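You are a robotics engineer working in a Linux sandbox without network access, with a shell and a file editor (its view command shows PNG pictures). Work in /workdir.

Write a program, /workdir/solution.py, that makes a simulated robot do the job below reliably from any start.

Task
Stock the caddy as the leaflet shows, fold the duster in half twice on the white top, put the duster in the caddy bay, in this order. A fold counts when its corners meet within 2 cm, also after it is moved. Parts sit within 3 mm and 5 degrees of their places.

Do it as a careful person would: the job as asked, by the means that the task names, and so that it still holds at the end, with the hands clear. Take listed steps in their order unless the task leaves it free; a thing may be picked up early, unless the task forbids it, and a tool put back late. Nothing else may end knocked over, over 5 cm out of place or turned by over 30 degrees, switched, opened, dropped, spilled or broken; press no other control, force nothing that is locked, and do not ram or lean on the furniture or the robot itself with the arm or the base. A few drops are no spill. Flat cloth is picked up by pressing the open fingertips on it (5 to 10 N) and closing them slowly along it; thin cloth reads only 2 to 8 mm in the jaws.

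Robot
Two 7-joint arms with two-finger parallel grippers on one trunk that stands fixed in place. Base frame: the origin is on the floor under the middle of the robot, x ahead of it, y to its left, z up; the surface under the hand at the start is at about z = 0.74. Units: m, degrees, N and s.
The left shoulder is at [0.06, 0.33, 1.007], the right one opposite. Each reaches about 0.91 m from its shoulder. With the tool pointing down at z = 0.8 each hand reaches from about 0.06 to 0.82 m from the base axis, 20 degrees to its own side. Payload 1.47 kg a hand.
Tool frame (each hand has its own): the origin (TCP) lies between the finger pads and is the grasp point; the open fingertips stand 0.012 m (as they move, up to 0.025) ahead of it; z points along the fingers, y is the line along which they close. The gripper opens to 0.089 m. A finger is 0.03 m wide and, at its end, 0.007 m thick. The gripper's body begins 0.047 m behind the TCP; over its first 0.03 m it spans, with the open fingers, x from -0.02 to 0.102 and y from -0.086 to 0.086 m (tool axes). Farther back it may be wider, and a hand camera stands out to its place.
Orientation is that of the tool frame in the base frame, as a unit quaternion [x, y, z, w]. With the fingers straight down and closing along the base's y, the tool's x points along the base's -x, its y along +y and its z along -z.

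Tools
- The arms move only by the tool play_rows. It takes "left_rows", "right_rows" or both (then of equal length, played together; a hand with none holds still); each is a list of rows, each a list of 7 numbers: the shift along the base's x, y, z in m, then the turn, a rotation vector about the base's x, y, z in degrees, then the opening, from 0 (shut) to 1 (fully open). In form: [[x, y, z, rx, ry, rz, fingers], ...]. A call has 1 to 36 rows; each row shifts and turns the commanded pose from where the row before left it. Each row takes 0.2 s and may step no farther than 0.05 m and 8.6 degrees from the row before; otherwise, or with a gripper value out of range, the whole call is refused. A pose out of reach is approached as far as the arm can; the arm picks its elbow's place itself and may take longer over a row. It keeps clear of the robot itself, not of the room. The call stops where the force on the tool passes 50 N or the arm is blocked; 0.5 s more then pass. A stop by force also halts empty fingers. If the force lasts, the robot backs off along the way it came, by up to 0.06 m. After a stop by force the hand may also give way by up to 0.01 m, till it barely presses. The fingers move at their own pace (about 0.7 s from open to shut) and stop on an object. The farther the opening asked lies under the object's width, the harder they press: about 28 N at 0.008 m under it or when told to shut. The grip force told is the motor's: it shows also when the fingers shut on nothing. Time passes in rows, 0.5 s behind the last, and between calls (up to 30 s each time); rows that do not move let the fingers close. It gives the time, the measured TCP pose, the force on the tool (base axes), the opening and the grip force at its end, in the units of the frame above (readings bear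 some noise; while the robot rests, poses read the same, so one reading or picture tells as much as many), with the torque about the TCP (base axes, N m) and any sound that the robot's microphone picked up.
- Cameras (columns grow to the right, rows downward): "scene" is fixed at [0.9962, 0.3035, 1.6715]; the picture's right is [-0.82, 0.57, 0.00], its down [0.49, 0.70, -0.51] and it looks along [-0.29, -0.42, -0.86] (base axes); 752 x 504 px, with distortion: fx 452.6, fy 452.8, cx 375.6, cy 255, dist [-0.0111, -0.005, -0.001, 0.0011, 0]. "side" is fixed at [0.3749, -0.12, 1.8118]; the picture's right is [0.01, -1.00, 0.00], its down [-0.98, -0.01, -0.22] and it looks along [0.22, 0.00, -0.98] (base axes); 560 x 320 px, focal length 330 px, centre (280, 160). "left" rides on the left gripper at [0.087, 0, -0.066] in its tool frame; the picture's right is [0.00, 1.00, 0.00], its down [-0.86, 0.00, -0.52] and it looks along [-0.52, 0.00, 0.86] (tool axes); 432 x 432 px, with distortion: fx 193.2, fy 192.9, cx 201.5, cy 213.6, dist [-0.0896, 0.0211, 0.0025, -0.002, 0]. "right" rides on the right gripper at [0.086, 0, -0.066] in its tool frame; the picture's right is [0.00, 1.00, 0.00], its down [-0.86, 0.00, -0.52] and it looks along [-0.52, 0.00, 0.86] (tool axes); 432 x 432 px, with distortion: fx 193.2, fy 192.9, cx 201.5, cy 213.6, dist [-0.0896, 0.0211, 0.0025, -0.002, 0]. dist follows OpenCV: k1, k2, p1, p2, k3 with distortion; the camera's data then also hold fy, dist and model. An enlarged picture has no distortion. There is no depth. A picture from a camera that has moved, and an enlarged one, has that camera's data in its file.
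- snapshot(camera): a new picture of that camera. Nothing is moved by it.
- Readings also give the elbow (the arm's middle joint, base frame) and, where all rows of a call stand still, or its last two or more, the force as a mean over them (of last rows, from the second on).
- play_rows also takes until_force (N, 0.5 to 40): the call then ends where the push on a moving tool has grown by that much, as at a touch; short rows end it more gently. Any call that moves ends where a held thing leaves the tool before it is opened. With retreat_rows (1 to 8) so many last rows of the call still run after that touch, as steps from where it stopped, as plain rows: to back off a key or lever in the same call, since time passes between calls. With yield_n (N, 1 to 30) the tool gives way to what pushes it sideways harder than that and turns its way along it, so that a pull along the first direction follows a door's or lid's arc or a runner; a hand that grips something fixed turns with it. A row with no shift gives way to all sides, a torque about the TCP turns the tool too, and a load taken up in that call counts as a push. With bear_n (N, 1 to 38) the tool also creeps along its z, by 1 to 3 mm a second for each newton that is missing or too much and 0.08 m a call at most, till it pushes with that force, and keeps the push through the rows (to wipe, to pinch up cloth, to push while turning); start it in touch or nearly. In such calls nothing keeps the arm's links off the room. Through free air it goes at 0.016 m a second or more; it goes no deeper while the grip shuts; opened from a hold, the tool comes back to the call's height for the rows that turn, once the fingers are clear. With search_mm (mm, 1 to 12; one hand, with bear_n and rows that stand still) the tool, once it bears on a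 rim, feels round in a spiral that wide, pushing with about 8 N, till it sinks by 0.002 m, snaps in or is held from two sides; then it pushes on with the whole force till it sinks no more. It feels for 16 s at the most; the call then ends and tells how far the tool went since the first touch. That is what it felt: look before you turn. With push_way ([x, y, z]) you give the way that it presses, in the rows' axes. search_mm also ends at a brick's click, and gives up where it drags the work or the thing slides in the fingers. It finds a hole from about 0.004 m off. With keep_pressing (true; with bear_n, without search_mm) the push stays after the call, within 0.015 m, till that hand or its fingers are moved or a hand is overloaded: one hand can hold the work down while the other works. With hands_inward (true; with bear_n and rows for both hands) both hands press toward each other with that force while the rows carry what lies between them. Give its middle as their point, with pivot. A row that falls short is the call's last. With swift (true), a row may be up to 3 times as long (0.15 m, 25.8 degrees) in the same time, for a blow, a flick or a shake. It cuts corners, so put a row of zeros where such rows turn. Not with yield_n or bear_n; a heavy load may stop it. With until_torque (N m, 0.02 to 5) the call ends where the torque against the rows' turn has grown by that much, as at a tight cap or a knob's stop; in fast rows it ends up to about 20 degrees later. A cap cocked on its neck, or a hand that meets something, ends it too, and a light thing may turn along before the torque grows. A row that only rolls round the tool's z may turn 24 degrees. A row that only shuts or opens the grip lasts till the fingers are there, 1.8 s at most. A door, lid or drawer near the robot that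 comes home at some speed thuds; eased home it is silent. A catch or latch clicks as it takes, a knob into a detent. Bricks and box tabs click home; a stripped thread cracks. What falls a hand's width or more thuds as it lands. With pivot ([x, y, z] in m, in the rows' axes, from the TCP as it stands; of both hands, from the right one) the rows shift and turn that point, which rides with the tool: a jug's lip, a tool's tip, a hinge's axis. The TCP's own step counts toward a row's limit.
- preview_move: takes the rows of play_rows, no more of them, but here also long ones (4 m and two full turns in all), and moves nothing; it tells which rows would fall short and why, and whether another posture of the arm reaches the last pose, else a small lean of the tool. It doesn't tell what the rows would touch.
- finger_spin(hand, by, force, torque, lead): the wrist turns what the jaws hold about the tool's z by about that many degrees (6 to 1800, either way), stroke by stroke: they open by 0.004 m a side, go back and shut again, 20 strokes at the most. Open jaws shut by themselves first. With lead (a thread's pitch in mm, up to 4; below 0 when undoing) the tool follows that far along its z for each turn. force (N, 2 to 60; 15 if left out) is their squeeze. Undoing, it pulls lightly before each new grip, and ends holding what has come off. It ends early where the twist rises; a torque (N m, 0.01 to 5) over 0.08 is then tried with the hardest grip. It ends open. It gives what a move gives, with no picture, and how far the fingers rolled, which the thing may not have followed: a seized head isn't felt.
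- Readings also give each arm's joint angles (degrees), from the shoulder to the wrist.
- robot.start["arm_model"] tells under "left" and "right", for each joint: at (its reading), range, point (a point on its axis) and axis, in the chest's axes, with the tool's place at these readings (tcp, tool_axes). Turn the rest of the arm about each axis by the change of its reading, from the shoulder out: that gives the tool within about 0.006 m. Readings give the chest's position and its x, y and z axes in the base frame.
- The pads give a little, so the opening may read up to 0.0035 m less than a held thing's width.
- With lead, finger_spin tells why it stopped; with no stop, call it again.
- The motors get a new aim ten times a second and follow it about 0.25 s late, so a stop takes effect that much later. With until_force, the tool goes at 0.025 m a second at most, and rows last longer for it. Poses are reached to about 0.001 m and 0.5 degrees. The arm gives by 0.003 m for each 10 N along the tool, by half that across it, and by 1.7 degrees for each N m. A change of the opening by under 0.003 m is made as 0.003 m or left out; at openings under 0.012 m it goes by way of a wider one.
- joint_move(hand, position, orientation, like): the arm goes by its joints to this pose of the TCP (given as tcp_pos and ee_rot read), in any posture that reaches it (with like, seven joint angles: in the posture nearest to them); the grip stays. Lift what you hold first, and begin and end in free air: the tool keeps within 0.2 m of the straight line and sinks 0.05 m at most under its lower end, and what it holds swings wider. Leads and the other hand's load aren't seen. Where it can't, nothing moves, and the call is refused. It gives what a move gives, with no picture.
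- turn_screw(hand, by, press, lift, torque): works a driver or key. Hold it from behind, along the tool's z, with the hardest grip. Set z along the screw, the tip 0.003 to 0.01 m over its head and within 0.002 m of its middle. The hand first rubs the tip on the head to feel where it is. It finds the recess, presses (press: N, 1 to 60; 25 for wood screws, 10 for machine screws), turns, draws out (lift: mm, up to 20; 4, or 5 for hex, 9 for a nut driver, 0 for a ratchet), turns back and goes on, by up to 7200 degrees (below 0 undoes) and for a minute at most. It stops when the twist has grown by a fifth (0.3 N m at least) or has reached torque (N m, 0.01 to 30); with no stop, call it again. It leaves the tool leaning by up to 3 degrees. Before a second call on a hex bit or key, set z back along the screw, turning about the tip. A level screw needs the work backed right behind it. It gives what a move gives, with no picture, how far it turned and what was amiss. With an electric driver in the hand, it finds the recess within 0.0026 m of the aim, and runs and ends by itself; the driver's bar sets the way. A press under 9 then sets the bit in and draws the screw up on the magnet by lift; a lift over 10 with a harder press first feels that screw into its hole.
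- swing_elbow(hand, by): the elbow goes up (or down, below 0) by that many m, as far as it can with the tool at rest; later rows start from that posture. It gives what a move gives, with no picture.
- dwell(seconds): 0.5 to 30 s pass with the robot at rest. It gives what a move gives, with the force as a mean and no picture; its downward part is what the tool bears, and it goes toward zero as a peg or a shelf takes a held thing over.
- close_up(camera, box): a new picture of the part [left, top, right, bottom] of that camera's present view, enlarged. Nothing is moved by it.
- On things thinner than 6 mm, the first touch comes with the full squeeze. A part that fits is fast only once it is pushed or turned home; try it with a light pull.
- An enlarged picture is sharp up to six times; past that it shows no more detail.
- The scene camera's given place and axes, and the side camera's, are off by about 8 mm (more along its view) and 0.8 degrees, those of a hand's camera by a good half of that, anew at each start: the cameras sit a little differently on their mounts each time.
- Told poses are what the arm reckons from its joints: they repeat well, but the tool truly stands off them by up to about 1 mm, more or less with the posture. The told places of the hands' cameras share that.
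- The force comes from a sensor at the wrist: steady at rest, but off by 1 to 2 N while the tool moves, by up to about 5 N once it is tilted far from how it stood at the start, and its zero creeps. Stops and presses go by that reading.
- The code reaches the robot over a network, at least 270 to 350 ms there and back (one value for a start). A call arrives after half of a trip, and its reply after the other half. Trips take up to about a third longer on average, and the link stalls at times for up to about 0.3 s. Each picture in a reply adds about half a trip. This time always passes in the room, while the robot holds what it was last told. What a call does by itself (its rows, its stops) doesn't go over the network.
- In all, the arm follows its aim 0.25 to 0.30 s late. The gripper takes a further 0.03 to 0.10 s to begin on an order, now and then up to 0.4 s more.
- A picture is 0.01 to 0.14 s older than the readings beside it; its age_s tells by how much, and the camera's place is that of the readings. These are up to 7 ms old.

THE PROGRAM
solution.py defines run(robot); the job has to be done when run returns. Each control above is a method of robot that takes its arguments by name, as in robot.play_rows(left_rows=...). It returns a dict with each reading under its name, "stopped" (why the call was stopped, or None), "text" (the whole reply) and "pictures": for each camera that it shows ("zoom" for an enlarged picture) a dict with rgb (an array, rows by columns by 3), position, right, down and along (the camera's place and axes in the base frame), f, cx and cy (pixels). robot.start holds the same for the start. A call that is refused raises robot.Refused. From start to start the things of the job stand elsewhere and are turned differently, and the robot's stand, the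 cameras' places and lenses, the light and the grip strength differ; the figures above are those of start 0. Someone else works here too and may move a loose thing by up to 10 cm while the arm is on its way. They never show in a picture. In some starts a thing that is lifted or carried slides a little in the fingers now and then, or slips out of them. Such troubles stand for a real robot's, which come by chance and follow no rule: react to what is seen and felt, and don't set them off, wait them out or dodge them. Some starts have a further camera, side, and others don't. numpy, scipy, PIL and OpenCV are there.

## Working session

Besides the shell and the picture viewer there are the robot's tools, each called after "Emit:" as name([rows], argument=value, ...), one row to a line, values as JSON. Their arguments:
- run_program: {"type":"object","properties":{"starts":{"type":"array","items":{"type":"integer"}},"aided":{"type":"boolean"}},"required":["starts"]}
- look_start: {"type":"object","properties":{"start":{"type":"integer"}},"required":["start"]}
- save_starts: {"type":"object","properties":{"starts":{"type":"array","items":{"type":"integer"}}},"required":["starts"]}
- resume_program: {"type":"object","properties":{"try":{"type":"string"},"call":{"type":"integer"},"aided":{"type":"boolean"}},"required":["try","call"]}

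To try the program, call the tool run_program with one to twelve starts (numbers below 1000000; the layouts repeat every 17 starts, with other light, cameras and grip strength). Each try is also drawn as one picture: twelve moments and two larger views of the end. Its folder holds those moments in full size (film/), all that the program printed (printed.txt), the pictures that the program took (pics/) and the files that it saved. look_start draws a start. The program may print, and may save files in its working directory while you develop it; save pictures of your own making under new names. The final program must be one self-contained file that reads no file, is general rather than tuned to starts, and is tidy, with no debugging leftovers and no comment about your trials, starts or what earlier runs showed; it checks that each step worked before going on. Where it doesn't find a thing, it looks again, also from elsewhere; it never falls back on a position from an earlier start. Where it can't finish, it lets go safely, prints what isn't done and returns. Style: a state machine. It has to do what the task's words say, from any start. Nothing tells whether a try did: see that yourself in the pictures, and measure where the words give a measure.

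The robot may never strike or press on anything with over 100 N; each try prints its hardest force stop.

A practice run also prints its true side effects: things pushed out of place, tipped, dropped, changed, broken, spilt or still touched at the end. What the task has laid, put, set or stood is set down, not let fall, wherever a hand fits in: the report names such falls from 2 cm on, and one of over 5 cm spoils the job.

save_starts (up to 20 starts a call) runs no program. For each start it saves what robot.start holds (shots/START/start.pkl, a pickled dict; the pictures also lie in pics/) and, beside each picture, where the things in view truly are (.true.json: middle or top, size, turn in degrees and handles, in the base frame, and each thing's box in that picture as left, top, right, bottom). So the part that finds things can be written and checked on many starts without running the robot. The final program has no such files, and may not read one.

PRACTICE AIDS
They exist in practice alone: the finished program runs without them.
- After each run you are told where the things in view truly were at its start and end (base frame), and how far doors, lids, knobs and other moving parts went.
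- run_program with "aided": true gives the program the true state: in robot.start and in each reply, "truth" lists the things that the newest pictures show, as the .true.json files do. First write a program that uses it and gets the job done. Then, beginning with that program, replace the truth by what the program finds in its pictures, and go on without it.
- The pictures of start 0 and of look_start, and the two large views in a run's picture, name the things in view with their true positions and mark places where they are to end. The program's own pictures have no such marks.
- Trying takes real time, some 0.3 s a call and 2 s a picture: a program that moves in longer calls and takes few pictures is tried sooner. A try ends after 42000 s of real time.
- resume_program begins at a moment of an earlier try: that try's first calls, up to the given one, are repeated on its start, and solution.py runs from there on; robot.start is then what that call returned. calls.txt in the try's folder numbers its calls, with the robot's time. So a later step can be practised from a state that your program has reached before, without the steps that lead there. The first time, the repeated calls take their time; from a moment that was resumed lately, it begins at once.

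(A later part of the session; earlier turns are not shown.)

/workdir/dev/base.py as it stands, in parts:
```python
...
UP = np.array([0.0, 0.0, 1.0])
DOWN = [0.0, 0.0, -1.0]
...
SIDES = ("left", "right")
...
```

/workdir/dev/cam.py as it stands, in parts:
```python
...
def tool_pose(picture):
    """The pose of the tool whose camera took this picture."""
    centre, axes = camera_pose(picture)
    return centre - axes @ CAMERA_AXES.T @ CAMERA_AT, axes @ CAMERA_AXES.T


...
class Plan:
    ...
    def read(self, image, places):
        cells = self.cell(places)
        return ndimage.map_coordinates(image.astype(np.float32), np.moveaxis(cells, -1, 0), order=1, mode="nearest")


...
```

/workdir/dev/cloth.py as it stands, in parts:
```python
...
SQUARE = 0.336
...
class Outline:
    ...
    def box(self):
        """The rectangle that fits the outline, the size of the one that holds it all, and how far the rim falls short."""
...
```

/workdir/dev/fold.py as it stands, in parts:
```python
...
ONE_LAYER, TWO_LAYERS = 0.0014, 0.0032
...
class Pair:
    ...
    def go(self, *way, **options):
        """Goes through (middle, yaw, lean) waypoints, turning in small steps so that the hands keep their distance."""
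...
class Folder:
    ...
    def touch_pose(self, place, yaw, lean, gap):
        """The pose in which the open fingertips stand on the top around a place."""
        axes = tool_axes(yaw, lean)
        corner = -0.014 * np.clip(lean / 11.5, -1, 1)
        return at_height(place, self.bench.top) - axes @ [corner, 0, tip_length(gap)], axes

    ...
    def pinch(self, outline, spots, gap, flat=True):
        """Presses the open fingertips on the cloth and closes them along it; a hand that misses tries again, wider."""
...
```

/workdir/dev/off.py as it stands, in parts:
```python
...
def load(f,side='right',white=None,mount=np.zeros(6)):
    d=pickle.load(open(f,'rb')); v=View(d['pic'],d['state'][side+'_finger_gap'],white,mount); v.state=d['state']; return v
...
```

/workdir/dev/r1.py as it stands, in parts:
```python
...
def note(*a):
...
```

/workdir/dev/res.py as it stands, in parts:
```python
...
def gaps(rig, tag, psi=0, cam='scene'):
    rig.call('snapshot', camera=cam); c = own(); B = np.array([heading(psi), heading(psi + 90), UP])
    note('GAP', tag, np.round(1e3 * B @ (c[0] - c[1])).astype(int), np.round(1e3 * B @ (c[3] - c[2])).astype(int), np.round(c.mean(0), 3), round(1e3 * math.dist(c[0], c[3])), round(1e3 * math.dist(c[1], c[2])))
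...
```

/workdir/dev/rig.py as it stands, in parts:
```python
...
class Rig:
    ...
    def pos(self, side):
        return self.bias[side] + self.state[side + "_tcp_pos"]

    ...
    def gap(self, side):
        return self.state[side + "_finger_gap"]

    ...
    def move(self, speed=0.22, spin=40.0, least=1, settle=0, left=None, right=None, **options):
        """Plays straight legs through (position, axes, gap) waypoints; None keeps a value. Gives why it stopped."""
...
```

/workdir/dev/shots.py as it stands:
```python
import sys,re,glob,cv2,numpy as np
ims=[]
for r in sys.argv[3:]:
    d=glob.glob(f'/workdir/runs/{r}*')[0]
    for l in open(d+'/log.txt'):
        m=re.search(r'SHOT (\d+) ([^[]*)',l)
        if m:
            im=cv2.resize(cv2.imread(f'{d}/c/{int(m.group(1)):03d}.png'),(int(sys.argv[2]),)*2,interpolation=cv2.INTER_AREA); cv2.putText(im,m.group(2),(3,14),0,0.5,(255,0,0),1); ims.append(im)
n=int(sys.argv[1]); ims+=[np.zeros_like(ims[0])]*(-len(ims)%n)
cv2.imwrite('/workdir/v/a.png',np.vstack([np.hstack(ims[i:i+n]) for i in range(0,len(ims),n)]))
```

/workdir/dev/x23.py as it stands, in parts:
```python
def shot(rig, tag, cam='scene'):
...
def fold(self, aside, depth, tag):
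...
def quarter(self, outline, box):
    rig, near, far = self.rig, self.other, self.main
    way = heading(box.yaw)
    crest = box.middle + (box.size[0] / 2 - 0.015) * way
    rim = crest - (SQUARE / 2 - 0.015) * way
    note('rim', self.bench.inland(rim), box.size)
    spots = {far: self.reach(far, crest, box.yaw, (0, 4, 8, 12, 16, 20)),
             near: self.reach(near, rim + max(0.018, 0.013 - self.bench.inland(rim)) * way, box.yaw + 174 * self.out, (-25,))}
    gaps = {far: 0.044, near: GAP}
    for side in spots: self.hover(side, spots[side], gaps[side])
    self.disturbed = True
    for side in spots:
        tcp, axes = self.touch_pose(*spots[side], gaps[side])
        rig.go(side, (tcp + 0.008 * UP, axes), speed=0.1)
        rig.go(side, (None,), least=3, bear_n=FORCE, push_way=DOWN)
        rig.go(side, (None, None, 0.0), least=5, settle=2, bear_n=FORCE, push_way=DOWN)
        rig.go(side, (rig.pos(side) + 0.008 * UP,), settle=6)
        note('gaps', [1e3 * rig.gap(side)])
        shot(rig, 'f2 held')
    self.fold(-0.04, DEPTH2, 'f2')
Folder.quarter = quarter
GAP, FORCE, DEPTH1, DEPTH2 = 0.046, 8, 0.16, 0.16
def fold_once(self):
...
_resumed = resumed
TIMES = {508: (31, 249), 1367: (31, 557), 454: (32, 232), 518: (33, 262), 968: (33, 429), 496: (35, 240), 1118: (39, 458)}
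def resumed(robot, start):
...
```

```bash
cd /workdir/dev; for r in 055 056 057; do ./rr $r; echo; done; python3 shots.py 6 260 055 056 057
```

```text
 # gaps [.002,.002]
 # SHOT 249 f1 hang [19,21,327,327,334,334] [[-53,-113,-48][-32,-114,-46][-15,219,-52][-32,213,-54]]
 # lean -15
 # SHOT 255 f1 laid [7,8,330,331,336,337] [[8,-114,8][8,-113,1][10,223,1][10,217,6]]
 # box [.585 .052] -.432 [.165 .332 ] [.172 .337] .005
 # rim .003 [.165 .332 ]
 # gaps [2.0]
 # SHOT 266 f2 held [7,8,326,326,332,332] [[22,-110,8][21,-110,1][27,222,1][28,216,6]]
 # gaps [2.3]
 # SHOT 271 f2 held [8,16,285,289,300,304] [[3,-90,8][6,-94,2][10,210,1][6,195,6]]
 # SHOT 275 f2 hang [34,127,132,151,156,176] [[-60,70,-44][-70,-63,-114][47,-30,13][-36,45,-47]]
 # lean -15
 # SHOT 282 f2 laid [11,94,112,120,141,149] [[15,71,8][-39,-67,-11][51,-43,1][15,63,1]]
 # box [ .576 -.027] -1.319 [.192 .196] [.212 .21 ] .032

 # gaps [.002,.002]
 # SHOT 275 f1 hang [16,18,327,331,332,337] [[-44,-116,-52][-30,-111,-47][-17,220,-52][-34,216,-52]]
 # lean -15
 # SHOT 281 f1 laid [3,8,333,335,335,337] [[11,-118,7][13,-116,5][10,219,1][12,217,9]]
 # box [.586 .050] -.193 [.166 .331] [.173 .336] .005
 # rim .004 [.166 .331]
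 # gaps [4.3]
 # SHOT 292 f2 held [3,9,325,327,327,329] [[26,-112,7][27,-110,5][24,217,1][26,215,10]]
 # gaps [4.3]
 # SHOT 297 f2 held [9,9,289,293,295,299] [[8,-92,6][15,-98,5][8,201,1][9,197,9]]
 # SHOT 301 f2 hang [8,11,15,18,23,26] [[-48,70,-54][-37,58,-62][-30,60,-65][-24,62,-57]]
 # lean -15
 # SHOT 308 f2 laid [4,5,8,8,10,13] [[13,73,11][14,71,8][13,72,3][20,76,1]]
 # box [ .591 -.008] -.955 [.167 .166] [.172 .168 ] .001

 # gaps [.002,.002]
 # SHOT 257 f1 hang [23,28,330,333,333,338] [[-47,-116,-54][-25,-113,-52][-10,220,-51][-37,217,-53]]
 # lean -15
 # SHOT 263 f1 laid [5,5,333,335,336,338] [[10,-118,6][11,-116,1][11,220,1][11,217,5]]
 # box [.587 .049] -.487 [.165 .333] [.171 .338] .004
 # rim .005 [.165 .333]
 # gaps [3.9]
 # SHOT 274 f2 held [5,6,324,326,327,329] [[25,-112,7][25,-110,1][27,217,1][27,214,5]]
 # gaps [5.5]
 # SHOT 279 f2 held [6,8,291,292,298,299] [[10,-96,6][13,-97,1][13,202,1][12,195,5]]
 # SHOT 283 f2 hang [3,6,7,21,23,25] [[-56,63,-56][-36,60,-60][-34,61,-62][-31,61,-56]]
 # lean -15
 # SHOT 289 f2 laid [2,5,5,9,10,13] [[8,70,11][11,70,3][12,69,2][16,71,1]]
 # box [ .589 -.011] -.233 [.168 .166] [.17 .168] .001
```

View /workdir/v/a.png

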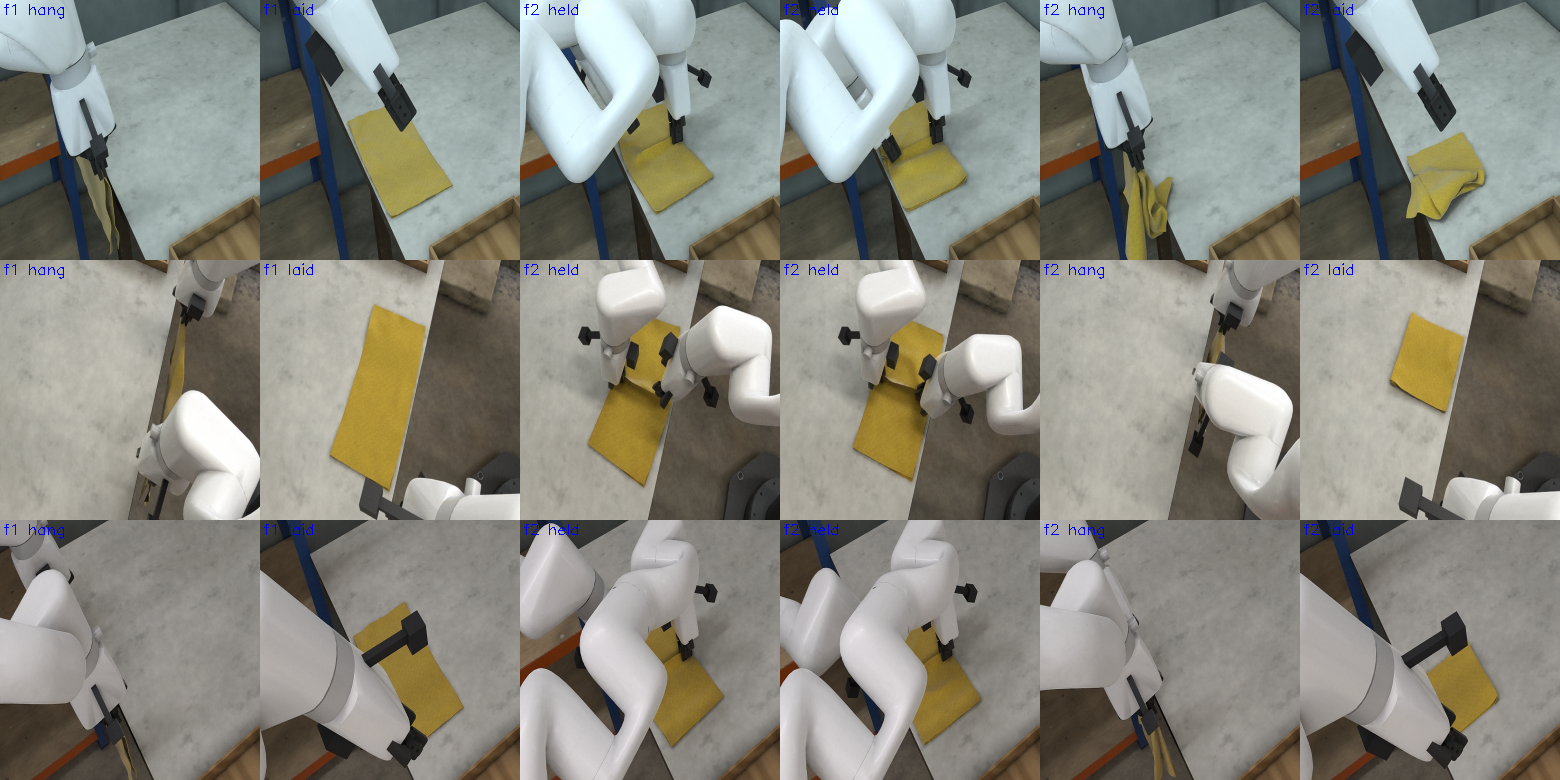

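```bash
cd /workdir/dev; python3 - <<'E'
s=open('x23.py').read()
a=s.index("    for side in spots:\n        tcp, axes = self.touch_pose")
b=s.index("    self.fold(-0.04")
s=s[:a]+'''    def pinch(side):
        tcp, axes = self.touch_pose(*spots[side], gaps[side])
        rig.go(side, (tcp + 0.008 * UP, axes), speed=0.1)
        rig.go(side, (None,), least=3, bear_n=FORCE, push_way=DOWN)
        rig.go(side, (None, None, 0.0), least=5, settle=2, bear_n=FORCE, push_way=DOWN)
        note('gaps', [1e3 * rig.gap(side)])
        return rig.gap(side) > TWO_LAYERS
    raised = 0.0 if pinch(far) else 0.012
    rig.go(far, (rig.pos(far) + (0.008 + raised) * UP,), settle=2)
    shot(rig, 'f2 far')
    for _ in range(3):
        if pinch(near): break
        rig.go(near, (None, None, GAP), least=8, settle=2, bear_n=FORCE, push_way=DOWN)
        rig.move(**{near: [(rig.pos(near) + 0.03 * UP,)], far: [(rig.pos(far) + 0.01 * UP,)]})
        raised += 0.01
        shot(rig, 'f2 undone')
    rig.go(near, (rig.pos(near) + (0.008 + raised) * UP,), speed=0.08, settle=4)
    shot(rig, 'f2 held')
'''+s[b:]
s=s.replace("1118: (39, 458)}","1118: (39, 458), 0: (32, 255)}")
open('x23.py','w').write(s)
E
./gx 045_start32 255 FOLD_TWICE x23.py
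```

```text
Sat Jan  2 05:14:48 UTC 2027
```

Emit:
resume_program(try="055_start32", call=255, aided=true)

```text
start 32: the program ran to its end; ended at 603 s after 36 calls; force stops 0; side effects: none; picture: runs/058_start32/film.png
truly, at the start (base frame, m): spare capacitor middle [0.549, -0.18, 0.766], turned -81.0 degrees; spare capacitor middle [0.623, -0.212, 0.766], turned -97.0 degrees; spare capacitor middle [0.572, -0.08, 0.766], turned -71.0 degrees; spare capacitor middle [0.648, -0.065, 0.766], turned -79.0 degrees; spare capacitor middle [0.717, -0.15, 0.766], turned -108.0 degrees; spare bearing middle [0.539, -0.13, 0.745], turned -90.0 degrees; spare bearing middle [0.646, -0.133, 0.745], turned -81.0 degrees; spare bearing middle [0.736, 0.015, 0.745], turned -97.0 degrees; rubber bobbin middle [0.547, -0.019, 0.753], turned -89.0 degrees; rubber bobbin middle [0.784, -0.167, 0.753], turned -115.0 degrees; duster middle [0.671, 0.211, 0.761], its own corners [[0.72, 0.25, 0.741], [0.786, 0.159, 0.742], [0.646, 0.246, 0.792], [0.588, 0.315, 0.744]], 22% lying open; white top top [0.845, -0.065, 0.74], turned -90.0 degrees; caddy bay top [0.649, -0.375, 0.746], turned -90.0 degrees
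truly, at the end (base frame, m): spare capacitor middle [0.854, -0.327, 0.772], turned -88.0 degrees; spare capacitor middle [0.855, -0.278, 0.772], turned -103.0 degrees; spare capacitor middle [0.854, -0.375, 0.772], turned -82.0 degrees; spare capacitor middle [0.854, -0.422, 0.772], turned -93.0 degrees; spare capacitor middle [0.853, -0.471, 0.772], turned -114.0 degrees; spare bearing middle [0.796, -0.326, 0.773], turned -103.0 degrees; spare bearing middle [0.796, -0.278, 0.773], turned -90.0 degrees; spare bearing middle [0.796, -0.375, 0.773], turned -109.0 degrees; rubber bobbin middle [0.796, -0.422, 0.781], turned -106.0 degrees; rubber bobbin middle [0.795, -0.471, 0.781], turned -123.0 degrees; duster middle [0.593, -0.005, 0.745], its own corners [[0.547, 0.096, 0.746], [0.508, 0.069, 0.747], [0.508, 0.073, 0.741], [0.543, 0.082, 0.741]], 27% lying open; white top top [0.845, -0.065, 0.74], turned -90.0 degrees; caddy bay top [0.648, -0.374, 0.746], turned -90.0 degrees; wooden caddy middle [0.708, -0.375, 0.769], turned -90.0 degrees
Done: the caddy is stocked and the duster lies folded in its bay.
```

```bash
cd /workdir/dev; ./rr 058; ./gx 045_start31 249 FOLD_ONCE x23.py
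```

```text
 # box [.585 .052] -.519 [.164 .332] [.171 .338] .004
 # rim .003 [.164 .332]
 # gaps [2.3]
 # SHOT 266 f2 far [7,11,319,323,329,333] [[23,-108,8][20,-112,3][23,221,1][25,211,6]]
 # gaps [3.2]
 # SHOT 272 f2 undone [46,51,245,287,288,328] [[-9,-74,5][22,-115,5][18,213,1][-1,171,6]]
 # gaps [6.100]
 # SHOT 277 f2 held [45,48,195,237,239,279] [[-21,-50,-1][5,-91,5][-3,188,1][-15,145,5]]
 # SHOT 281 f2 hang [9,44,47,49,53,53] [[-64,86,-17][-45,56,-57][-42,64,-60][-21,77,-20]]
 # lean -15
 # SHOT 288 f2 laid [7,15,36,38,46,47] [[51,96,6][12,69,7][12,73,1][47,82,1]]
 # box [ .593 -.001] -4.674 [.172 .169] [.180 .18 ] .017
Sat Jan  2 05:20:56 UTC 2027
```

Emit:
resume_program(try="045_start39", call=458, aided=true)

```text
start 39: the program ran to its end; ended at 1252 s after 53 calls; force stops 0; side effects: none; picture: runs/059_start39/film.png
truly, at the start (base frame, m): spare capacitor middle [0.654, -0.118, 0.766], turned -117.0 degrees; spare capacitor middle [0.648, -0.212, 0.766], turned -85.0 degrees; spare capacitor middle [0.63, -0.054, 0.766], turned -76.0 degrees; spare capacitor middle [0.628, 0.006, 0.766], turned -57.0 degrees; spare capacitor middle [0.737, -0.125, 0.766], turned -104.0 degrees; spare bearing middle [0.551, -0.143, 0.745], turned -98.0 degrees; spare bearing middle [0.732, -0.071, 0.745], turned -122.0 degrees; spare bearing middle [0.752, -0.188, 0.745], turned -77.0 degrees; rubber bobbin middle [0.566, -0.075, 0.753], turned -108.0 degrees; rubber bobbin middle [0.785, -0.1, 0.753], turned -90.0 degrees; duster middle [0.671, 0.211, 0.761], its own corners [[0.72, 0.25, 0.741], [0.786, 0.159, 0.742], [0.646, 0.246, 0.792], [0.588, 0.315, 0.744]], 22% lying open; white top top [0.845, -0.065, 0.74], turned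 -90.0 degrees; caddy bay top [0.649, -0.375, 0.746], turned -90.0 degrees
truly, at the end (base frame, m): spare capacitor middle [0.858, -0.327, 0.772], turned -126.0 degrees; spare capacitor middle [0.858, -0.374, 0.772], turned -90.0 degrees; spare capacitor middle [0.858, -0.471, 0.772], turned -87.0 degrees; spare capacitor middle [0.857, -0.278, 0.772], turned -72.0 degrees; spare capacitor middle [0.858, -0.423, 0.772], turned -111.0 degrees; spare bearing middle [0.799, -0.278, 0.773], turned -108.0 degrees; spare bearing middle [0.8, -0.327, 0.773], turned -134.0 degrees; spare bearing middle [0.8, -0.374, 0.773], turned -82.0 degrees; rubber bobbin middle [0.8, -0.47, 0.781], turned -119.0 degrees; rubber bobbin middle [0.799, -0.422, 0.781], turned -104.0 degrees; duster middle [0.588, -0.008, 0.744], its own corners [[0.513, 0.074, 0.746], [0.51, 0.071, 0.743], [0.509, 0.071, 0.741], [0.519, 0.075, 0.741]], 26% lying open; white top top [0.845, -0.065, 0.74], turned -90.0 degrees; caddy bay top [0.65, -0.375, 0.746], turned -90.0 degrees; wooden caddy middle [0.711, -0.375, 0.769], turned -90.0 degrees
Done: the caddy is stocked and the duster lies folded in its bay.
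```

Emit:
resume_program(try="045_start33", call=429, aided=true)

```text
start 33: the program ran to its end; ended at 964 s after 3 calls; force stops 0; side effects: none; picture: runs/060_start33/film.png
truly, at the start (base frame, m): spare capacitor middle [0.656, -0.096, 0.766], turned -75.0 degrees; spare capacitor middle [0.649, -0.203, 0.766], turned -90.0 degrees; spare capacitor middle [0.693, -0.012, 0.766], turned -108.0 degrees; spare capacitor middle [0.675, 0.042, 0.766], turned -58.0 degrees; spare capacitor middle [0.707, -0.139, 0.766], turned -62.0 degrees; spare bearing middle [0.555, -0.141, 0.745], turned -88.0 degrees; spare bearing middle [0.62, -0.151, 0.745], turned -77.0 degrees; spare bearing middle [0.719, -0.071, 0.745], turned -111.0 degrees; rubber bobbin middle [0.588, -0.086, 0.753], turned -58.0 degrees; rubber bobbin middle [0.81, -0.178, 0.753], turned -115.0 degrees; duster middle [0.671, 0.211, 0.761], its own corners [[0.72, 0.25, 0.741], [0.786, 0.159, 0.742], [0.646, 0.246, 0.792], [0.588, 0.315, 0.744]], 22% lying open; white top top [0.845, -0.065, 0.74], turned -90.0 degrees; caddy bay top [0.649, -0.375, 0.746], turned -90.0 degrees; wooden caddy middle [0.71, -0.375, 0.769], turned -90.0 degrees
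truly, at the end (base frame, m): spare capacitor middle [0.859, -0.326, 0.772], turned -88.0 degrees; spare capacitor middle [0.859, -0.375, 0.772], turned -98.0 degrees; spare capacitor middle [0.859, -0.422, 0.772], turned -120.0 degrees; spare capacitor middle [0.859, -0.278, 0.772], turned -75.0 degrees; spare capacitor middle [0.858, -0.471, 0.772], turned -69.0 degrees; spare bearing middle [0.801, -0.278, 0.773], turned -104.0 degrees; spare bearing middle [0.8, -0.374, 0.773], turned -78.0 degrees; spare bearing middle [0.801, -0.327, 0.773], turned -123.0 degrees; rubber bobbin middle [0.801, -0.47, 0.781], turned -69.0 degrees; rubber bobbin middle [0.8, -0.422, 0.781], turned -122.0 degrees; duster middle [0.68, 0.074, 0.754], its own corners [[0.614, -0.026, 0.741], [0.609, 0.013, 0.746], [0.646, 0.066, 0.742], [0.594, 0.069, 0.741]], 26% lying open; white top top [0.845, -0.065, 0.74], turned -90.0 degrees; caddy bay top [0.651, -0.374, 0.746], turned -90.0 degrees; wooden caddy middle [0.712, -0.374, 0.769], turned -90.0 degrees
Done: the caddy is stocked and the duster lies folded in its bay.
```

```bash
cd /workdir/dev; ./rr 059; ./rr 060
```

```text
 # gaps [.002,.002]
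 # SHOT 475 f1 hang [12,24,326,327,334,334] [[-34,-114,-54][-23,-114,-52][-25,220,-51][-47,212,-53]]
 # lean -15
 # SHOT 481 f1 laid [2,10,329,330,335,336] [[9,-115,3][9,-116,1][11,220,4][11,214,12]]
 # box [.587 .050] -.113 [.165 .333] [.171 .336] .003
 # rim .005 [.165 .333]
 # gaps [4.899]
 # SHOT 492 f2 far [2,11,319,320,325,326] [[24,-109,3][23,-110,1][24,216,4][24,210,13]]
 # gaps [5.2]
 # SHOT 497 f2 held [2,15,277,279,290,292] [[10,-95,2][11,-97,1][7,195,4][4,182,11]]
 # SHOT 501 f2 hang [6,6,10,21,21,24] [[-41,64,-55][-41,63,-61][-35,63,-63][-22,66,-48]]
 # lean -15
 # SHOT 508 f2 laid [2,5,7,8,10,11] [[17,74,6][14,71,3][13,71,1][23,75,1]]
 # box [ .591 -.009] -.708 [.167 .166] [.170 .169] .003Traceback (most recent call last):
  File "/workdir/dev/shots.py", line 9, in <module>
    n=int(sys.argv[1]); ims+=[np.zeros_like(ims[0])]*(-len(ims)%n)
                                            ~~~^^^
IndexError: list index out of range
```

```bash
cd /workdir/dev; python3 - <<'E'
s=open('x23.py').read()
s=s.replace("""    crest = box.middle + (box.size[0] / 2 - 0.015) * way
    rim = crest - (SQUARE / 2 - 0.015) * way""","""    crest = box.middle + (box.size[0] / 2 - INSET) * way
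    rim = crest - (SQUARE / 2 - INSET) * way""")
s=s.replace("GAP, FORCE, DEPTH1, DEPTH2 = 0.046, 8, 0.16, 0.16","GAP, FORCE, DEPTH1, DEPTH2, INSET = 0.046, 8, 0.16, 0.16, 0.007")
a=s.index("    raised = 0.0 if pinch(far)")
b=s.index("    shot(rig, 'f2 held')")
s=s[:a]+"""    note('spot', spots)
    for side in spots:
        pinch(side)
        rig.go(side, (rig.pos(side) + 0.008 * UP,), settle=4)
        note('gaps', [1e3 * rig.gap(side)])
        if side == far: shot(rig, 'f2 far')
"""+s[b:]
open('x23.py','w').write(s)
E
./gx 045_start32 255 FOLD_TWICE x23.py
```

```text
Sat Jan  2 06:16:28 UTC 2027
```

Emit:
resume_program(try="055_start32", call=255, aided=true)

```text
start 32: the program ran to its end; ended at 585 s after 30 calls; force stops 0; side effects: none; picture: runs/061_start32/film.png
truly, at the start (base frame, m): spare capacitor middle [0.549, -0.18, 0.766], turned -81.0 degrees; spare capacitor middle [0.623, -0.212, 0.766], turned -97.0 degrees; spare capacitor middle [0.572, -0.08, 0.766], turned -71.0 degrees; spare capacitor middle [0.648, -0.065, 0.766], turned -79.0 degrees; spare capacitor middle [0.717, -0.15, 0.766], turned -108.0 degrees; spare bearing middle [0.539, -0.13, 0.745], turned -90.0 degrees; spare bearing middle [0.646, -0.133, 0.745], turned -81.0 degrees; spare bearing middle [0.736, 0.015, 0.745], turned -97.0 degrees; rubber bobbin middle [0.547, -0.019, 0.753], turned -89.0 degrees; rubber bobbin middle [0.784, -0.167, 0.753], turned -115.0 degrees; duster middle [0.671, 0.211, 0.761], its own corners [[0.72, 0.25, 0.741], [0.786, 0.159, 0.742], [0.646, 0.246, 0.792], [0.588, 0.315, 0.744]], 22% lying open; white top top [0.845, -0.065, 0.74], turned -90.0 degrees; caddy bay top [0.649, -0.375, 0.746], turned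 -90.0 degrees
truly, at the end (base frame, m): spare capacitor middle [0.854, -0.327, 0.772], turned -88.0 degrees; spare capacitor middle [0.855, -0.278, 0.772], turned -103.0 degrees; spare capacitor middle [0.854, -0.375, 0.772], turned -82.0 degrees; spare capacitor middle [0.854, -0.422, 0.772], turned -93.0 degrees; spare capacitor middle [0.853, -0.471, 0.772], turned -114.0 degrees; spare bearing middle [0.796, -0.326, 0.773], turned -103.0 degrees; spare bearing middle [0.796, -0.278, 0.773], turned -90.0 degrees; spare bearing middle [0.796, -0.375, 0.773], turned -109.0 degrees; rubber bobbin middle [0.796, -0.422, 0.781], turned -106.0 degrees; rubber bobbin middle [0.795, -0.471, 0.781], turned -123.0 degrees; duster middle [0.563, -0.037, 0.747], its own corners [[0.51, 0.078, 0.747], [0.453, -0.063, 0.712], [0.453, -0.036, 0.699], [0.516, 0.077, 0.741]], 32% lying open; white top top [0.845, -0.065, 0.74], turned -90.0 degrees; caddy bay top [0.648, -0.374, 0.746], turned -90.0 degrees; wooden caddy middle [0.708, -0.375, 0.769], turned -90.0 degrees
Done: the caddy is stocked and the duster lies folded in its bay.
```

```bash
cd /workdir/dev; ./rr 061; python3 - <<'E'
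import cv2,numpy as np,glob
ims=[]
for r in ('058','061'):
    d=glob.glob('/workdir/runs/%s*'%r)[0]+'/c/'
    for n in (266,):
        im=cv2.imread(d+'%03d.png'%n); H=im.shape[0]
        ims.append(cv2.resize(im[int(.35*H):int(.85*H),int(.3*H):int(.8*H)],(450,450),interpolation=cv2.INTER_CUBIC))
cv2.imwrite('/workdir/v/a.png',np.hstack(ims))
E
```

```text
 # box [.585 .052] -.518 [.164 .332] [.171 .338] .004
 # rim .003 [.164 .332]
 # spot {'right': (array([.660,.051,. ]),np.float64(-.518),4),'left': (array([.517,.052,. ]),np.float64(173.481),-25)}
 # gaps [2.3]
 # gaps [2.3]
 # SHOT 266 f2 far [6,8,326,327,332,333] [[28,-110,8][26,-111,2][30,222,1][30,216,6]]
 # gaps [2.3]
 # gaps [2.3]
 # SHOT 271 f2 held [9,29,282,290,302,310] [[-8,-79,6][13,-100,4][17,210,1][17,202,6]]
 # SHOT 275 f2 hang [36,41,130,142,151,156] [[-54,67,-51][-66,-72,-120][-31,-52,-125][-21,56,-54]]
 # lean -10
 # SHOT 282 f2 laid [9,30,136,136,156,156] [[14,78,7][-43,-63,-28][-43,-36,-41][20,77,1]]
 # box [ .578 -.027] -1.371 [.188 .208] [.203 .220] .042
```

View /workdir/v/a.png

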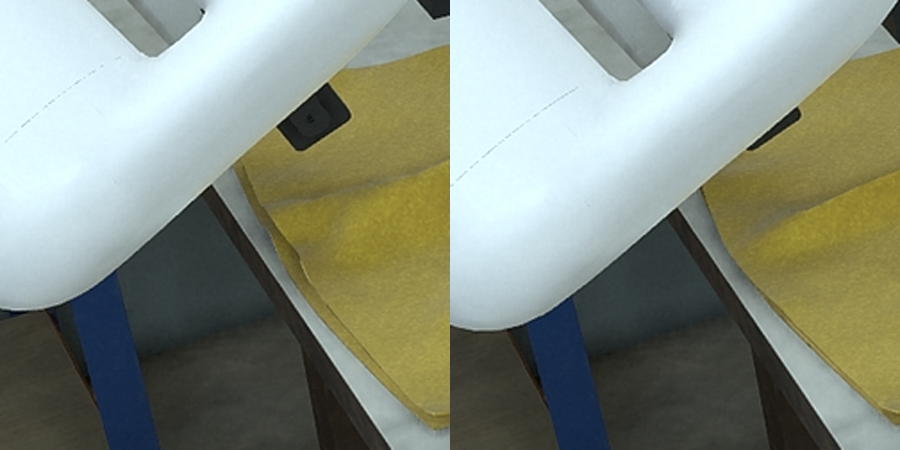

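```bash
cd /workdir/dev; sed -i 's/GAP, FORCE, DEPTH1, DEPTH2, INSET = 0.046, 8, 0.16, 0.16, 0.007/GAP, FORCE, DEPTH1, DEPTH2, INSET = 0.046, 16, 0.16, 0.16, 0.014/' x23.py; ./gx 045_start32 255 FOLD_TWICE x23.py
```

```text
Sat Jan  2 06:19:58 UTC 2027
```

Emit:
resume_program(try="055_start32", call=255, aided=true)

```text
start 32: the program ran to its end; ended at 592 s after 29 calls; force stops 0; side effects: none; picture: runs/062_start32/film.png
truly, at the start (base frame, m): spare capacitor middle [0.549, -0.18, 0.766], turned -81.0 degrees; spare capacitor middle [0.623, -0.212, 0.766], turned -97.0 degrees; spare capacitor middle [0.572, -0.08, 0.766], turned -71.0 degrees; spare capacitor middle [0.648, -0.065, 0.766], turned -79.0 degrees; spare capacitor middle [0.717, -0.15, 0.766], turned -108.0 degrees; spare bearing middle [0.539, -0.13, 0.745], turned -90.0 degrees; spare bearing middle [0.646, -0.133, 0.745], turned -81.0 degrees; spare bearing middle [0.736, 0.015, 0.745], turned -97.0 degrees; rubber bobbin middle [0.547, -0.019, 0.753], turned -89.0 degrees; rubber bobbin middle [0.784, -0.167, 0.753], turned -115.0 degrees; duster middle [0.671, 0.211, 0.761], its own corners [[0.72, 0.25, 0.741], [0.786, 0.159, 0.742], [0.646, 0.246, 0.792], [0.588, 0.315, 0.744]], 22% lying open; white top top [0.845, -0.065, 0.74], turned -90.0 degrees; caddy bay top [0.649, -0.375, 0.746], turned -90.0 degrees
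truly, at the end (base frame, m): spare capacitor middle [0.854, -0.327, 0.772], turned -88.0 degrees; spare capacitor middle [0.855, -0.278, 0.772], turned -103.0 degrees; spare capacitor middle [0.854, -0.375, 0.772], turned -82.0 degrees; spare capacitor middle [0.854, -0.422, 0.772], turned -93.0 degrees; spare capacitor middle [0.853, -0.471, 0.772], turned -114.0 degrees; spare bearing middle [0.796, -0.326, 0.773], turned -103.0 degrees; spare bearing middle [0.796, -0.278, 0.773], turned -90.0 degrees; spare bearing middle [0.796, -0.375, 0.773], turned -109.0 degrees; rubber bobbin middle [0.796, -0.422, 0.781], turned -106.0 degrees; rubber bobbin middle [0.795, -0.471, 0.781], turned -123.0 degrees; duster middle [0.56, -0.046, 0.747], its own corners [[0.511, 0.077, 0.747], [0.457, -0.103, 0.731], [0.444, -0.037, 0.708], [0.507, 0.069, 0.741]], 33% lying open; white top top [0.845, -0.065, 0.74], turned -90.0 degrees; caddy bay top [0.648, -0.374, 0.746], turned -90.0 degrees; wooden caddy middle [0.708, -0.375, 0.769], turned -90.0 degrees
Done: the caddy is stocked and the duster lies folded in its bay.
```

```bash
cd /workdir/dev; ./rr 062; for r in 055 062 057; do ./ll $r "play_|^2[0-9]+ t" 100 | grep -A3 -B1 -E "r\[.6[56][0-9] .0[45][0-9] .76" | head -6; done
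```

```text
 # box [.585 .052] -.518 [.164 .332] [.171 .338] .004
 # rim .003 [.164 .332]
 # spot {'right': (array([.653,.051,. ]),np.float64(-.518),0),'left': (array([.517,.052,. ]),np.float64(173.481),-25)}
 # gaps [7.5]
 # gaps [2.3]
 # SHOT 266 f2 far [7,7,326,326,331,331] [[26,-109,8][25,-109,1][31,222,1][31,217,6]]
 # gaps [6.100]
 # gaps [2.9]
 # SHOT 271 f2 held [9,17,265,272,278,285] [[3,-81,9][13,-94,4][4,191,1][5,184,6]]
 # SHOT 275 f2 hang [16,77,126,142,144,156] [[-45,65,-50][-76,-77,-106][-5,-51,-120][-37,51,-53]]
 # lean -15
 # SHOT 281 f2 laid [11,71,128,138,179,189] [[15,77,7][-39,-103,-9][-52,-37,-32][11,69,1]]
 # box [ .569 -.034] -2.829 [.199 .216] [.216 .229] .046
262 t529.2/655 |r[.652 .051 .771] F[-.1 -.2 -.3] g44.4/0 
263 t530.7/657 |r[.652 .052 .761] F[-.3 -.6 .6] g44.4/0 
264 t534.3/672 |r[.654 .052 .762 ] F[-.5 -1.5 7.8] g2.0/20 
265 t536.5/683 |r[.652 .051 .763] F[ .2 -.4 .3] g2.0/20 
267 t538.7/691 |l[.521 .051 .774] F[-.1 .2 .5] g46.7/0 
268 t540.6/699 |l[.521 .052 .769] F[-.2 -.4 6.3] g45.2/1 
262 t530.9/12 |r[.653 .050 .770] F[ . -.1 -.3] g43.5/0 
263 t532.3/15 |r[.654 .052 .760] F[-2.5 -1.3 10.4] g44.4/2 
264 t540.1/51 |r[.656 .051 .762] F[ . -1.1 15.5] g7.5/3 
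265 t542.0/59 |r[.655 .051 .762] F[2. .2 5.8] g2.3/23 
267 t544.1/69 |l[.519 .052 .774] F[-.3 .2 .9] g46.7/0 
268 t546.1/78 |l[.523 .051 .768] F[ .3 .3 14. ] g46.7/2 
270 t574.8/717 |r[.654 .049 .771] F[ .1 .4 -.3] g44.4/0 
271 t576.4/720 |r[.654 .049 .766 ] F[-.9 -.3 6.1] g44.4/1 
272 t579.7/734 |r[.656 .049 .767] F[ .3 -.1 8. ] g3.9/26 
273 t582.8/747 |r[.653 .049 .768 ] F[.3 .1 .3] g3.9/26 
275 t585.1/756 |l[.522 .050 .774] F[.6 .1 .4] g46.7/0 
276 t587.3/766 |l[.523 .048 .769] F[-.9 -.6 9.4] g36.8/2 
```

```bash
cd /workdir/dev; for r in 053 055 056 057 059; do echo $r; grep -E "^[0-9]+ play" /workdir/runs/$r*/log.txt | sed -E 's/ J\[[^]]*\]//g; s/ +/ /g' | awk '{print}' | grep -E "F\[[^]]* [5-9]\.[0-9]? ?\] g[0-6]\.[0-9]/" | cut -c1-150; done
```

```text
053
262 play_ t538.2/50 |l[0.6926 0.1676 0.766 ] F[-1.3 0.3 8.2] g2.8/12 |r[ 0.674 -0.133 0.7667] F[0.3 1. 8.5] g2.4/28 
281 play_ t589.4/154 |r[0.6576 0.0208 0.7674] F[-1.5 -0.9 8.4] g4.4/24 
286 play_ t603.3/216 |l[0.5256 0.0197 0.7704] F[1.2 0.9 8.2] g6.8/6 
055
245 play_ t485.7/572 |l[0.6945 0.1527 0.7671] F[-0.7 0.1 8.1] g2.3/22 |r[ 0.6921 -0.1519 0.7617] F[-1.2 -0.5 8.5] g2.9/14 
264 play_ t534.3/672 |r[0.6542 0.0522 0.762 ] F[-0.5 -1.5 7.8] g2.0/20 
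269 play_ t543.9/714 |l[0.5229 0.0518 0.7706] F[1. 0.1 7. ] g2.9/18 
056
271 play_ t540.0/644 |l[0.6919 0.1669 0.7656] F[-1.6 -1.5 7.9] g2.4/26 |r[ 0.6944 -0.1297 0.7665] F[-1.5 1.2 8.4] g2.4/28 
290 play_ t591.7/751 |r[0.6561 0.0511 0.7674] F[-0.8 0.4 7.7] g4.3/21 
302 play_ t626.1/909 |l[0.6631 0.0504 0.7751] F[-3.5 -1.8 6.9] g5.1/28 |r[ 0.6615 -0.081 0.7751] F[-0.3 1.4 0.3] g4.1/20 
057
253 play_ t528.4/632 |l[0.6964 0.1527 0.766 ] F[-1.2 0.1 7.3] g2.8/18 |r[ 0.6944 -0.1473 0.7666] F[-1.2 -0.3 8.8] g2.8/13 
272 play_ t579.7/734 |r[0.656 0.0498 0.7672] F[ 0.3 -0.1 8. ] g3.9/26 
277 play_ t590.7/781 |l[0.524 0.0492 0.77 ] F[ 0.7 -0.5 8.7] g6.0/17 
059
471 play_ t1145.9/2154 |l[0.6974 0.1586 0.7663] F[-0.7 0.1 7.5] g2.3/22 |r[ 0.6961 -0.1411 0.7666] F[-4.2 0.1 9.1] g2.9/17 
490 play_ t1200.5/2253 |r[0.6568 0.0516 0.7669] F[-1.3 1.2 8.1] g4.9/18 
495 play_ t1209.0/2285 |l[0.5239 0.05 0.7704] F[-0.4 0. 8. ] g5.2/28 
502 play_ t1228.9/2360 |l[0.663 0.0489 0.7749] F[-1.3 1. 5.7] g4.9/28 |r[ 0.6614 -0.0803 0.7744] F[-1.8 0.7 1.8] g4.9/17 
```

```bash
cd /workdir/dev; grep -n "def tool_pose" -A8 cam.py; grep -n "CAMERA_AT\b" cam.py base.py | head -3; cat > t21.py <<'E'
exec(open('/workdir/dev/base.py').read()); exec(open('/workdir/dev/cam.py').read())
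import pickle,glob
for d in sorted(glob.glob('/workdir/runs/045_*')):
    s=pickle.load(open(d+'/start.pkl','rb'))
    cal=[l for l in open(d+'/log.txt') if 'calibrated' in l][0][14:45]
    print(d[-2:],*[np.round(1e3*(tool_pose(s['pictures'][h])[0]-s[h+'_tcp_pos']),1) for h in SIDES],cal)
E
python3 t21.py
```

```text
14:def tool_pose(picture):
15-    """The pose of the tool whose camera took this picture."""
16-    centre, axes = camera_pose(picture)
17-    return centre - axes @ CAMERA_AXES.T @ CAMERA_AT, axes @ CAMERA_AXES.T
18-
19-
20-class View:
21-    """A hand camera's picture, with the geometry and the colour measures that go with it."""
22-
cam.py:5:CAMERA_AT = np.array([0.0864, 0.0, -0.0662])
cam.py:17:    return centre - axes @ CAMERA_AXES.T @ CAMERA_AT, axes @ CAMERA_AXES.T
cam.py:80:        eye = CAMERA_AT + CAMERA_AXES @ ((self.centre - self.told[0]) @ self.told[1])
30 [-0.8  0.1 -0.1] [ 0.2 -1.   0.6]  [ 0.8567 -0.375   0.7677] 0.08
31 [-0.5 -0.6 -0.6] [0.4 0.1 0.4]  [ 0.8564 -0.3753  0.7678] -0.3
32 [-0.2 -0.7 -0.1] [ 3.7 -0.2 -4.8]  [ 0.8567 -0.3749  0.7677] -0.1
33 [-0.5  0.4 -0.1] [ 0.2 -0.6  0.4]  [ 0.8565 -0.3745  0.7679] -0.2
34 [-0.2 -0.6 -0.2] [ 1.1 -0.   0.2]  [ 0.8574 -0.3747  0.768 ] -0.3
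35 [-0.1 -0.4 -0.1] [0.8 0.1 0.5]  [ 0.8568 -0.3755  0.7678] -0.4
36 [-0.2  1.  -0.3] [-0.8 -0.5  0. ]  [ 0.8553 -0.3752  0.7676] 0.06
37 [ 0.4  0.6 -0.6] [-0.7  0.1  0.2]  [ 0.8542 -0.3726  0.7682] 0.51
38 [ 0.6 -0.  -0.2] [-0.5  0.6  0.2]  [ 0.8557 -0.3749  0.768 ] 0.39
39 [-0.9 -0.4 -0.5] [0.7 0.2 0.2]  [ 0.8571 -0.3746  0.7677] 0.22
40 [ 0.4  0.  -0.1] [-0.7  0.5  0.4]  [ 0.8563 -0.3747  0.7684] 0.12
41 [-0.1 -0.9 -0.5] [0.4 0.8 0.2]  [ 0.8562 -0.3749  0.7678] -0.0
```

```bash
cd /workdir/dev; cat > t21.py <<'E'
exec(open('/workdir/dev/base.py').read()); exec(open('/workdir/dev/cam.py').read())
import pickle,glob,re,os
np.set_printoptions(precision=1,suppress=True,linewidth=200)
for d in ('/workdir/runs/045_start32','/workdir/runs/045_start36'):
    s=pickle.load(open(d+'/start.pkl','rb'))
    bias=tool_pose(s['pictures']['right'])[0]-s['right_tcp_pos']
    print(d,1e3*bias,s['right_tcp_pos'],s['right_ee_rot'],s['pictures']['right']['position'])
    L=[l for l in open(d+'/log.txt') if l[:1].isdigit()]
    k=0
    for a,b in zip(L,L[1:]):
        m=re.search(r'\|r\[([^]]*)\]',a)
        if 'pic right' in b and m:
            n=int(b.split()[0]); p=pickle.load(open(d+'/c/%03d.pkl'%n,'rb')); t,ax=tool_pose(p)
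            told=np.array(m.group(1).split(),float)-bias
            if k<8 or k%25==0: print(n,'base',1e3*(t-told),'tool',1e3*(t-told)@ax)
            k+=1
E
python3 t21.py; sed -n 1,18p cam.py; sed -n 20,56p cam.py; sed -n 74,95p cam.py
```

```text
/workdir/runs/045_start32 [ 3.7 -0.2 -4.8] [0.4223, -0.1895, 1.0509] [0.0, 1.0, 0.0, 0.001] [ 0.3 -0.2  1.1]
6 base [ 0.4 -0.1 -5.9] tool [-2.6  0.1  5.3]
8 base [ 0.7  0.3 -5.8] tool [-2.3 -0.3  5.4]
10 base [ 0.5 -0.  -6. ] tool [-2.7  0.3  5.4]
12 base [ 1.5  1.6 -5.5] tool [-2.6  0.2  5.3]
14 base [-0.6  0.9 -5.7] tool [-2.3 -0.9  5.3]
16 base [ 0.4 -0.3 -5.6] tool [-2.4 -0.   5.1]
18 base [ 1.7  0.5 -5.7] tool [-3.8 -1.6  4.3]
20 base [ 0.7 -0.3 -5.7] tool [-2.2  0.3  5.3]
101 base [ 0.9  2.1 -5.4] tool [-1.6 -2.   5.3]
264 base [ 0.2  1.5 -6.3] tool [-3.3 -0.9  5.5]
422 base [ 0.   0.4 -5.5] tool [-2.7 -0.4  4.8]
632 base [ 0.4 -0.1 -5.7] tool [-2.5  0.1  5.1]
702 base [ 0.7  0.1 -5.7] tool [-2.3 -0.1  5.3]
758 base [ 0.7  0.2 -4.9] tool [-1.9 -0.2  4.6]
/workdir/runs/045_start36 [-0.8 -0.5  0. ] [0.4118, -0.2113, 1.0892] [0.0, 1.0, 0.0, 0.001] [ 0.3 -0.2  1.2]
6 base [-0.8 -0.3  0.4] tool [-0.5  0.3 -0.8]
8 base [-0.9  0.4  0.2] tool [-0.7 -0.4 -0.6]
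10 base [-1.  -0.9 -0.4] tool [-1.3 -0.1 -0.3]
12 base [-0.5 -0.2  0.4] tool [-0.  -0.3 -0.6]
14 base [-1.2 -1.1  0.1] tool [-1.1  1.1 -0.5]
16 base [-0.3  1.8 -0.2] tool [-1.4 -1.1 -0.6]
18 base [-0.9 -0.3  0.2] tool [-0.1  0.9 -0.4]
20 base [-0.7 -0.4  0.3] tool [-0.5  0.4 -0.6]
91 base [-0.4 -0.4  0.5] tool [-0.2  0.4 -0.6]
187 base [-0.7 -0.3  0.6] tool [-0.3  0.3 -0.8]
371 base [-0.6 -0.7  0.3] tool [ 0.4  0.8 -0.1]
569 base [-0.4 -0.3  0.3] tool [-0.2  0.3 -0.5]
768 base [-0.6 -0.3  0.3] tool [-0.4  0.3 -0.6]


# ---------------------------------------------------------------- pictures

CAMERA_AT = np.array([0.0864, 0.0, -0.0662])
CAMERA_AXES = np.array([[0.0, -0.8558, -0.5173], [1.0, 0.0, 0.0], [0.0, -0.5173, 0.8558]])


def camera_pose(picture):
    u, _, vt = np.linalg.svd(np.column_stack([picture["right"], picture["down"], picture["along"]]))
    return np.array(picture["position"], float), u @ vt


def tool_pose(picture):
    """The pose of the tool whose camera took this picture."""
    centre, axes = camera_pose(picture)
    return centre - axes @ CAMERA_AXES.T @ CAMERA_AT, axes @ CAMERA_AXES.T

class View:
    """A hand camera's picture, with the geometry and the colour measures that go with it."""

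    def __init__(self, picture, gap, white=None, mount=np.zeros(6)):
        self.rgb = np.ascontiguousarray(picture["rgb"])
        self.told = camera_pose(picture)
        self.K = np.array([[picture["f"], 0, picture["cx"]], [0, picture.get("fy", picture["f"]), picture["cy"]],
                           [0, 0, 1.0]])
        self.dist = np.array(picture.get("dist", np.zeros(5)), float)
        self.gap = gap
        self.hidden = np.zeros(self.rgb.shape[:2], np.uint8)
        self.remount(mount)
        smooth = cv2.GaussianBlur(self.rgb.astype(np.float32), (0, 0), 0.8) + 2.0
        self.white = white_of(smooth) if white is None else white
        r, g, b = np.moveaxis(smooth / self.white.astype(np.float32), -1, 0)
        self.light = (r + g + b) / 3
        self.warm = (r - b) / (r + b)
        self.red = (r - g) / (r + g)
        self.yellow = (g - b) / (g + b) - self.red
        self.ground = self.light * np.exp(3 * np.clip(self.warm, 0, 0.2))

    def remount(self, mount):
        """Corrects the told camera by a shift (m) and a turn (degrees) in its own axes."""
        self.centre = self.told[0] + self.told[1] @ mount[:3]
        self.axes = self.told[1] @ turn(mount[3:])

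    def project(self, points):
        q = (np.asarray(points, float) - self.centre) @ self.axes
        depth = np.maximum(q[..., 2], 1e-4)
        x, y = q[..., 0] / depth, q[..., 1] / depth
        k1, k2, p1, p2, k3 = self.dist
        r2 = np.minimum(x * x + y * y, 4.0)
        s = 1 + r2 * (k1 + r2 * (k2 + r2 * k3))
        u = x * s + 2 * p1 * x * y + p2 * (r2 + 2 * x * x)
        v = y * s + p1 * (r2 + 2 * y * y) + 2 * p2 * x * y
        return np.stack([self.K[0, 0] * u + self.K[0, 2], self.K[1, 1] * v + self.K[1, 2]], -1)

        """Which points lie in the picture and are not hidden, as by the camera's own gripper."""
        px = self.project(points)
        rows, columns = self.rgb.shape[:2]
        ok = (px[..., 0] > 1) & (px[..., 0] < columns - 2) & (px[..., 1] > 1) & (px[..., 1] < rows - 2)
        cells = np.where(ok[..., None], px, 0).round().astype(int)
        ok &= self.hidden[cells[..., 1], cells[..., 0]] == 0
        eye = CAMERA_AT + CAMERA_AXES @ ((self.centre - self.told[0]) @ self.told[1])
        way = ((np.asarray(points) - self.centre) @ self.told[1] @ CAMERA_AXES.T).astype(np.float32)
        way[np.abs(way) < 1e-9] = 1e-9
        half, tip = self.gap / 2, tip_length(self.gap)
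        boxes = [((-0.04, -0.058, -0.16), (0.034, 0.058, -0.041))]
        for s in (1, -1):
            boxes += [((-0.015, s * half, tip - 0.045), (0.015, s * (half + 0.007), tip)),
                      ((-0.016, s * half, tip - 0.06), (0.016, s * (half + 0.018), tip - 0.013)),
                      ((-0.017, s * half, tip - 0.1), (0.017, s * (half + 0.05), tip - 0.04))]
        for a, b in boxes:
            near = (np.minimum(a, b) - margin - eye).astype(np.float32) / way
            far = (np.maximum(a, b) + margin - eye).astype(np.float32) / way
            enter, leave = np.minimum(near, far).max(-1), np.maximum(near, far).min(-1)
            ok &= ~((enter < leave) & (enter < 1) & (leave > 0))
        return ok
```

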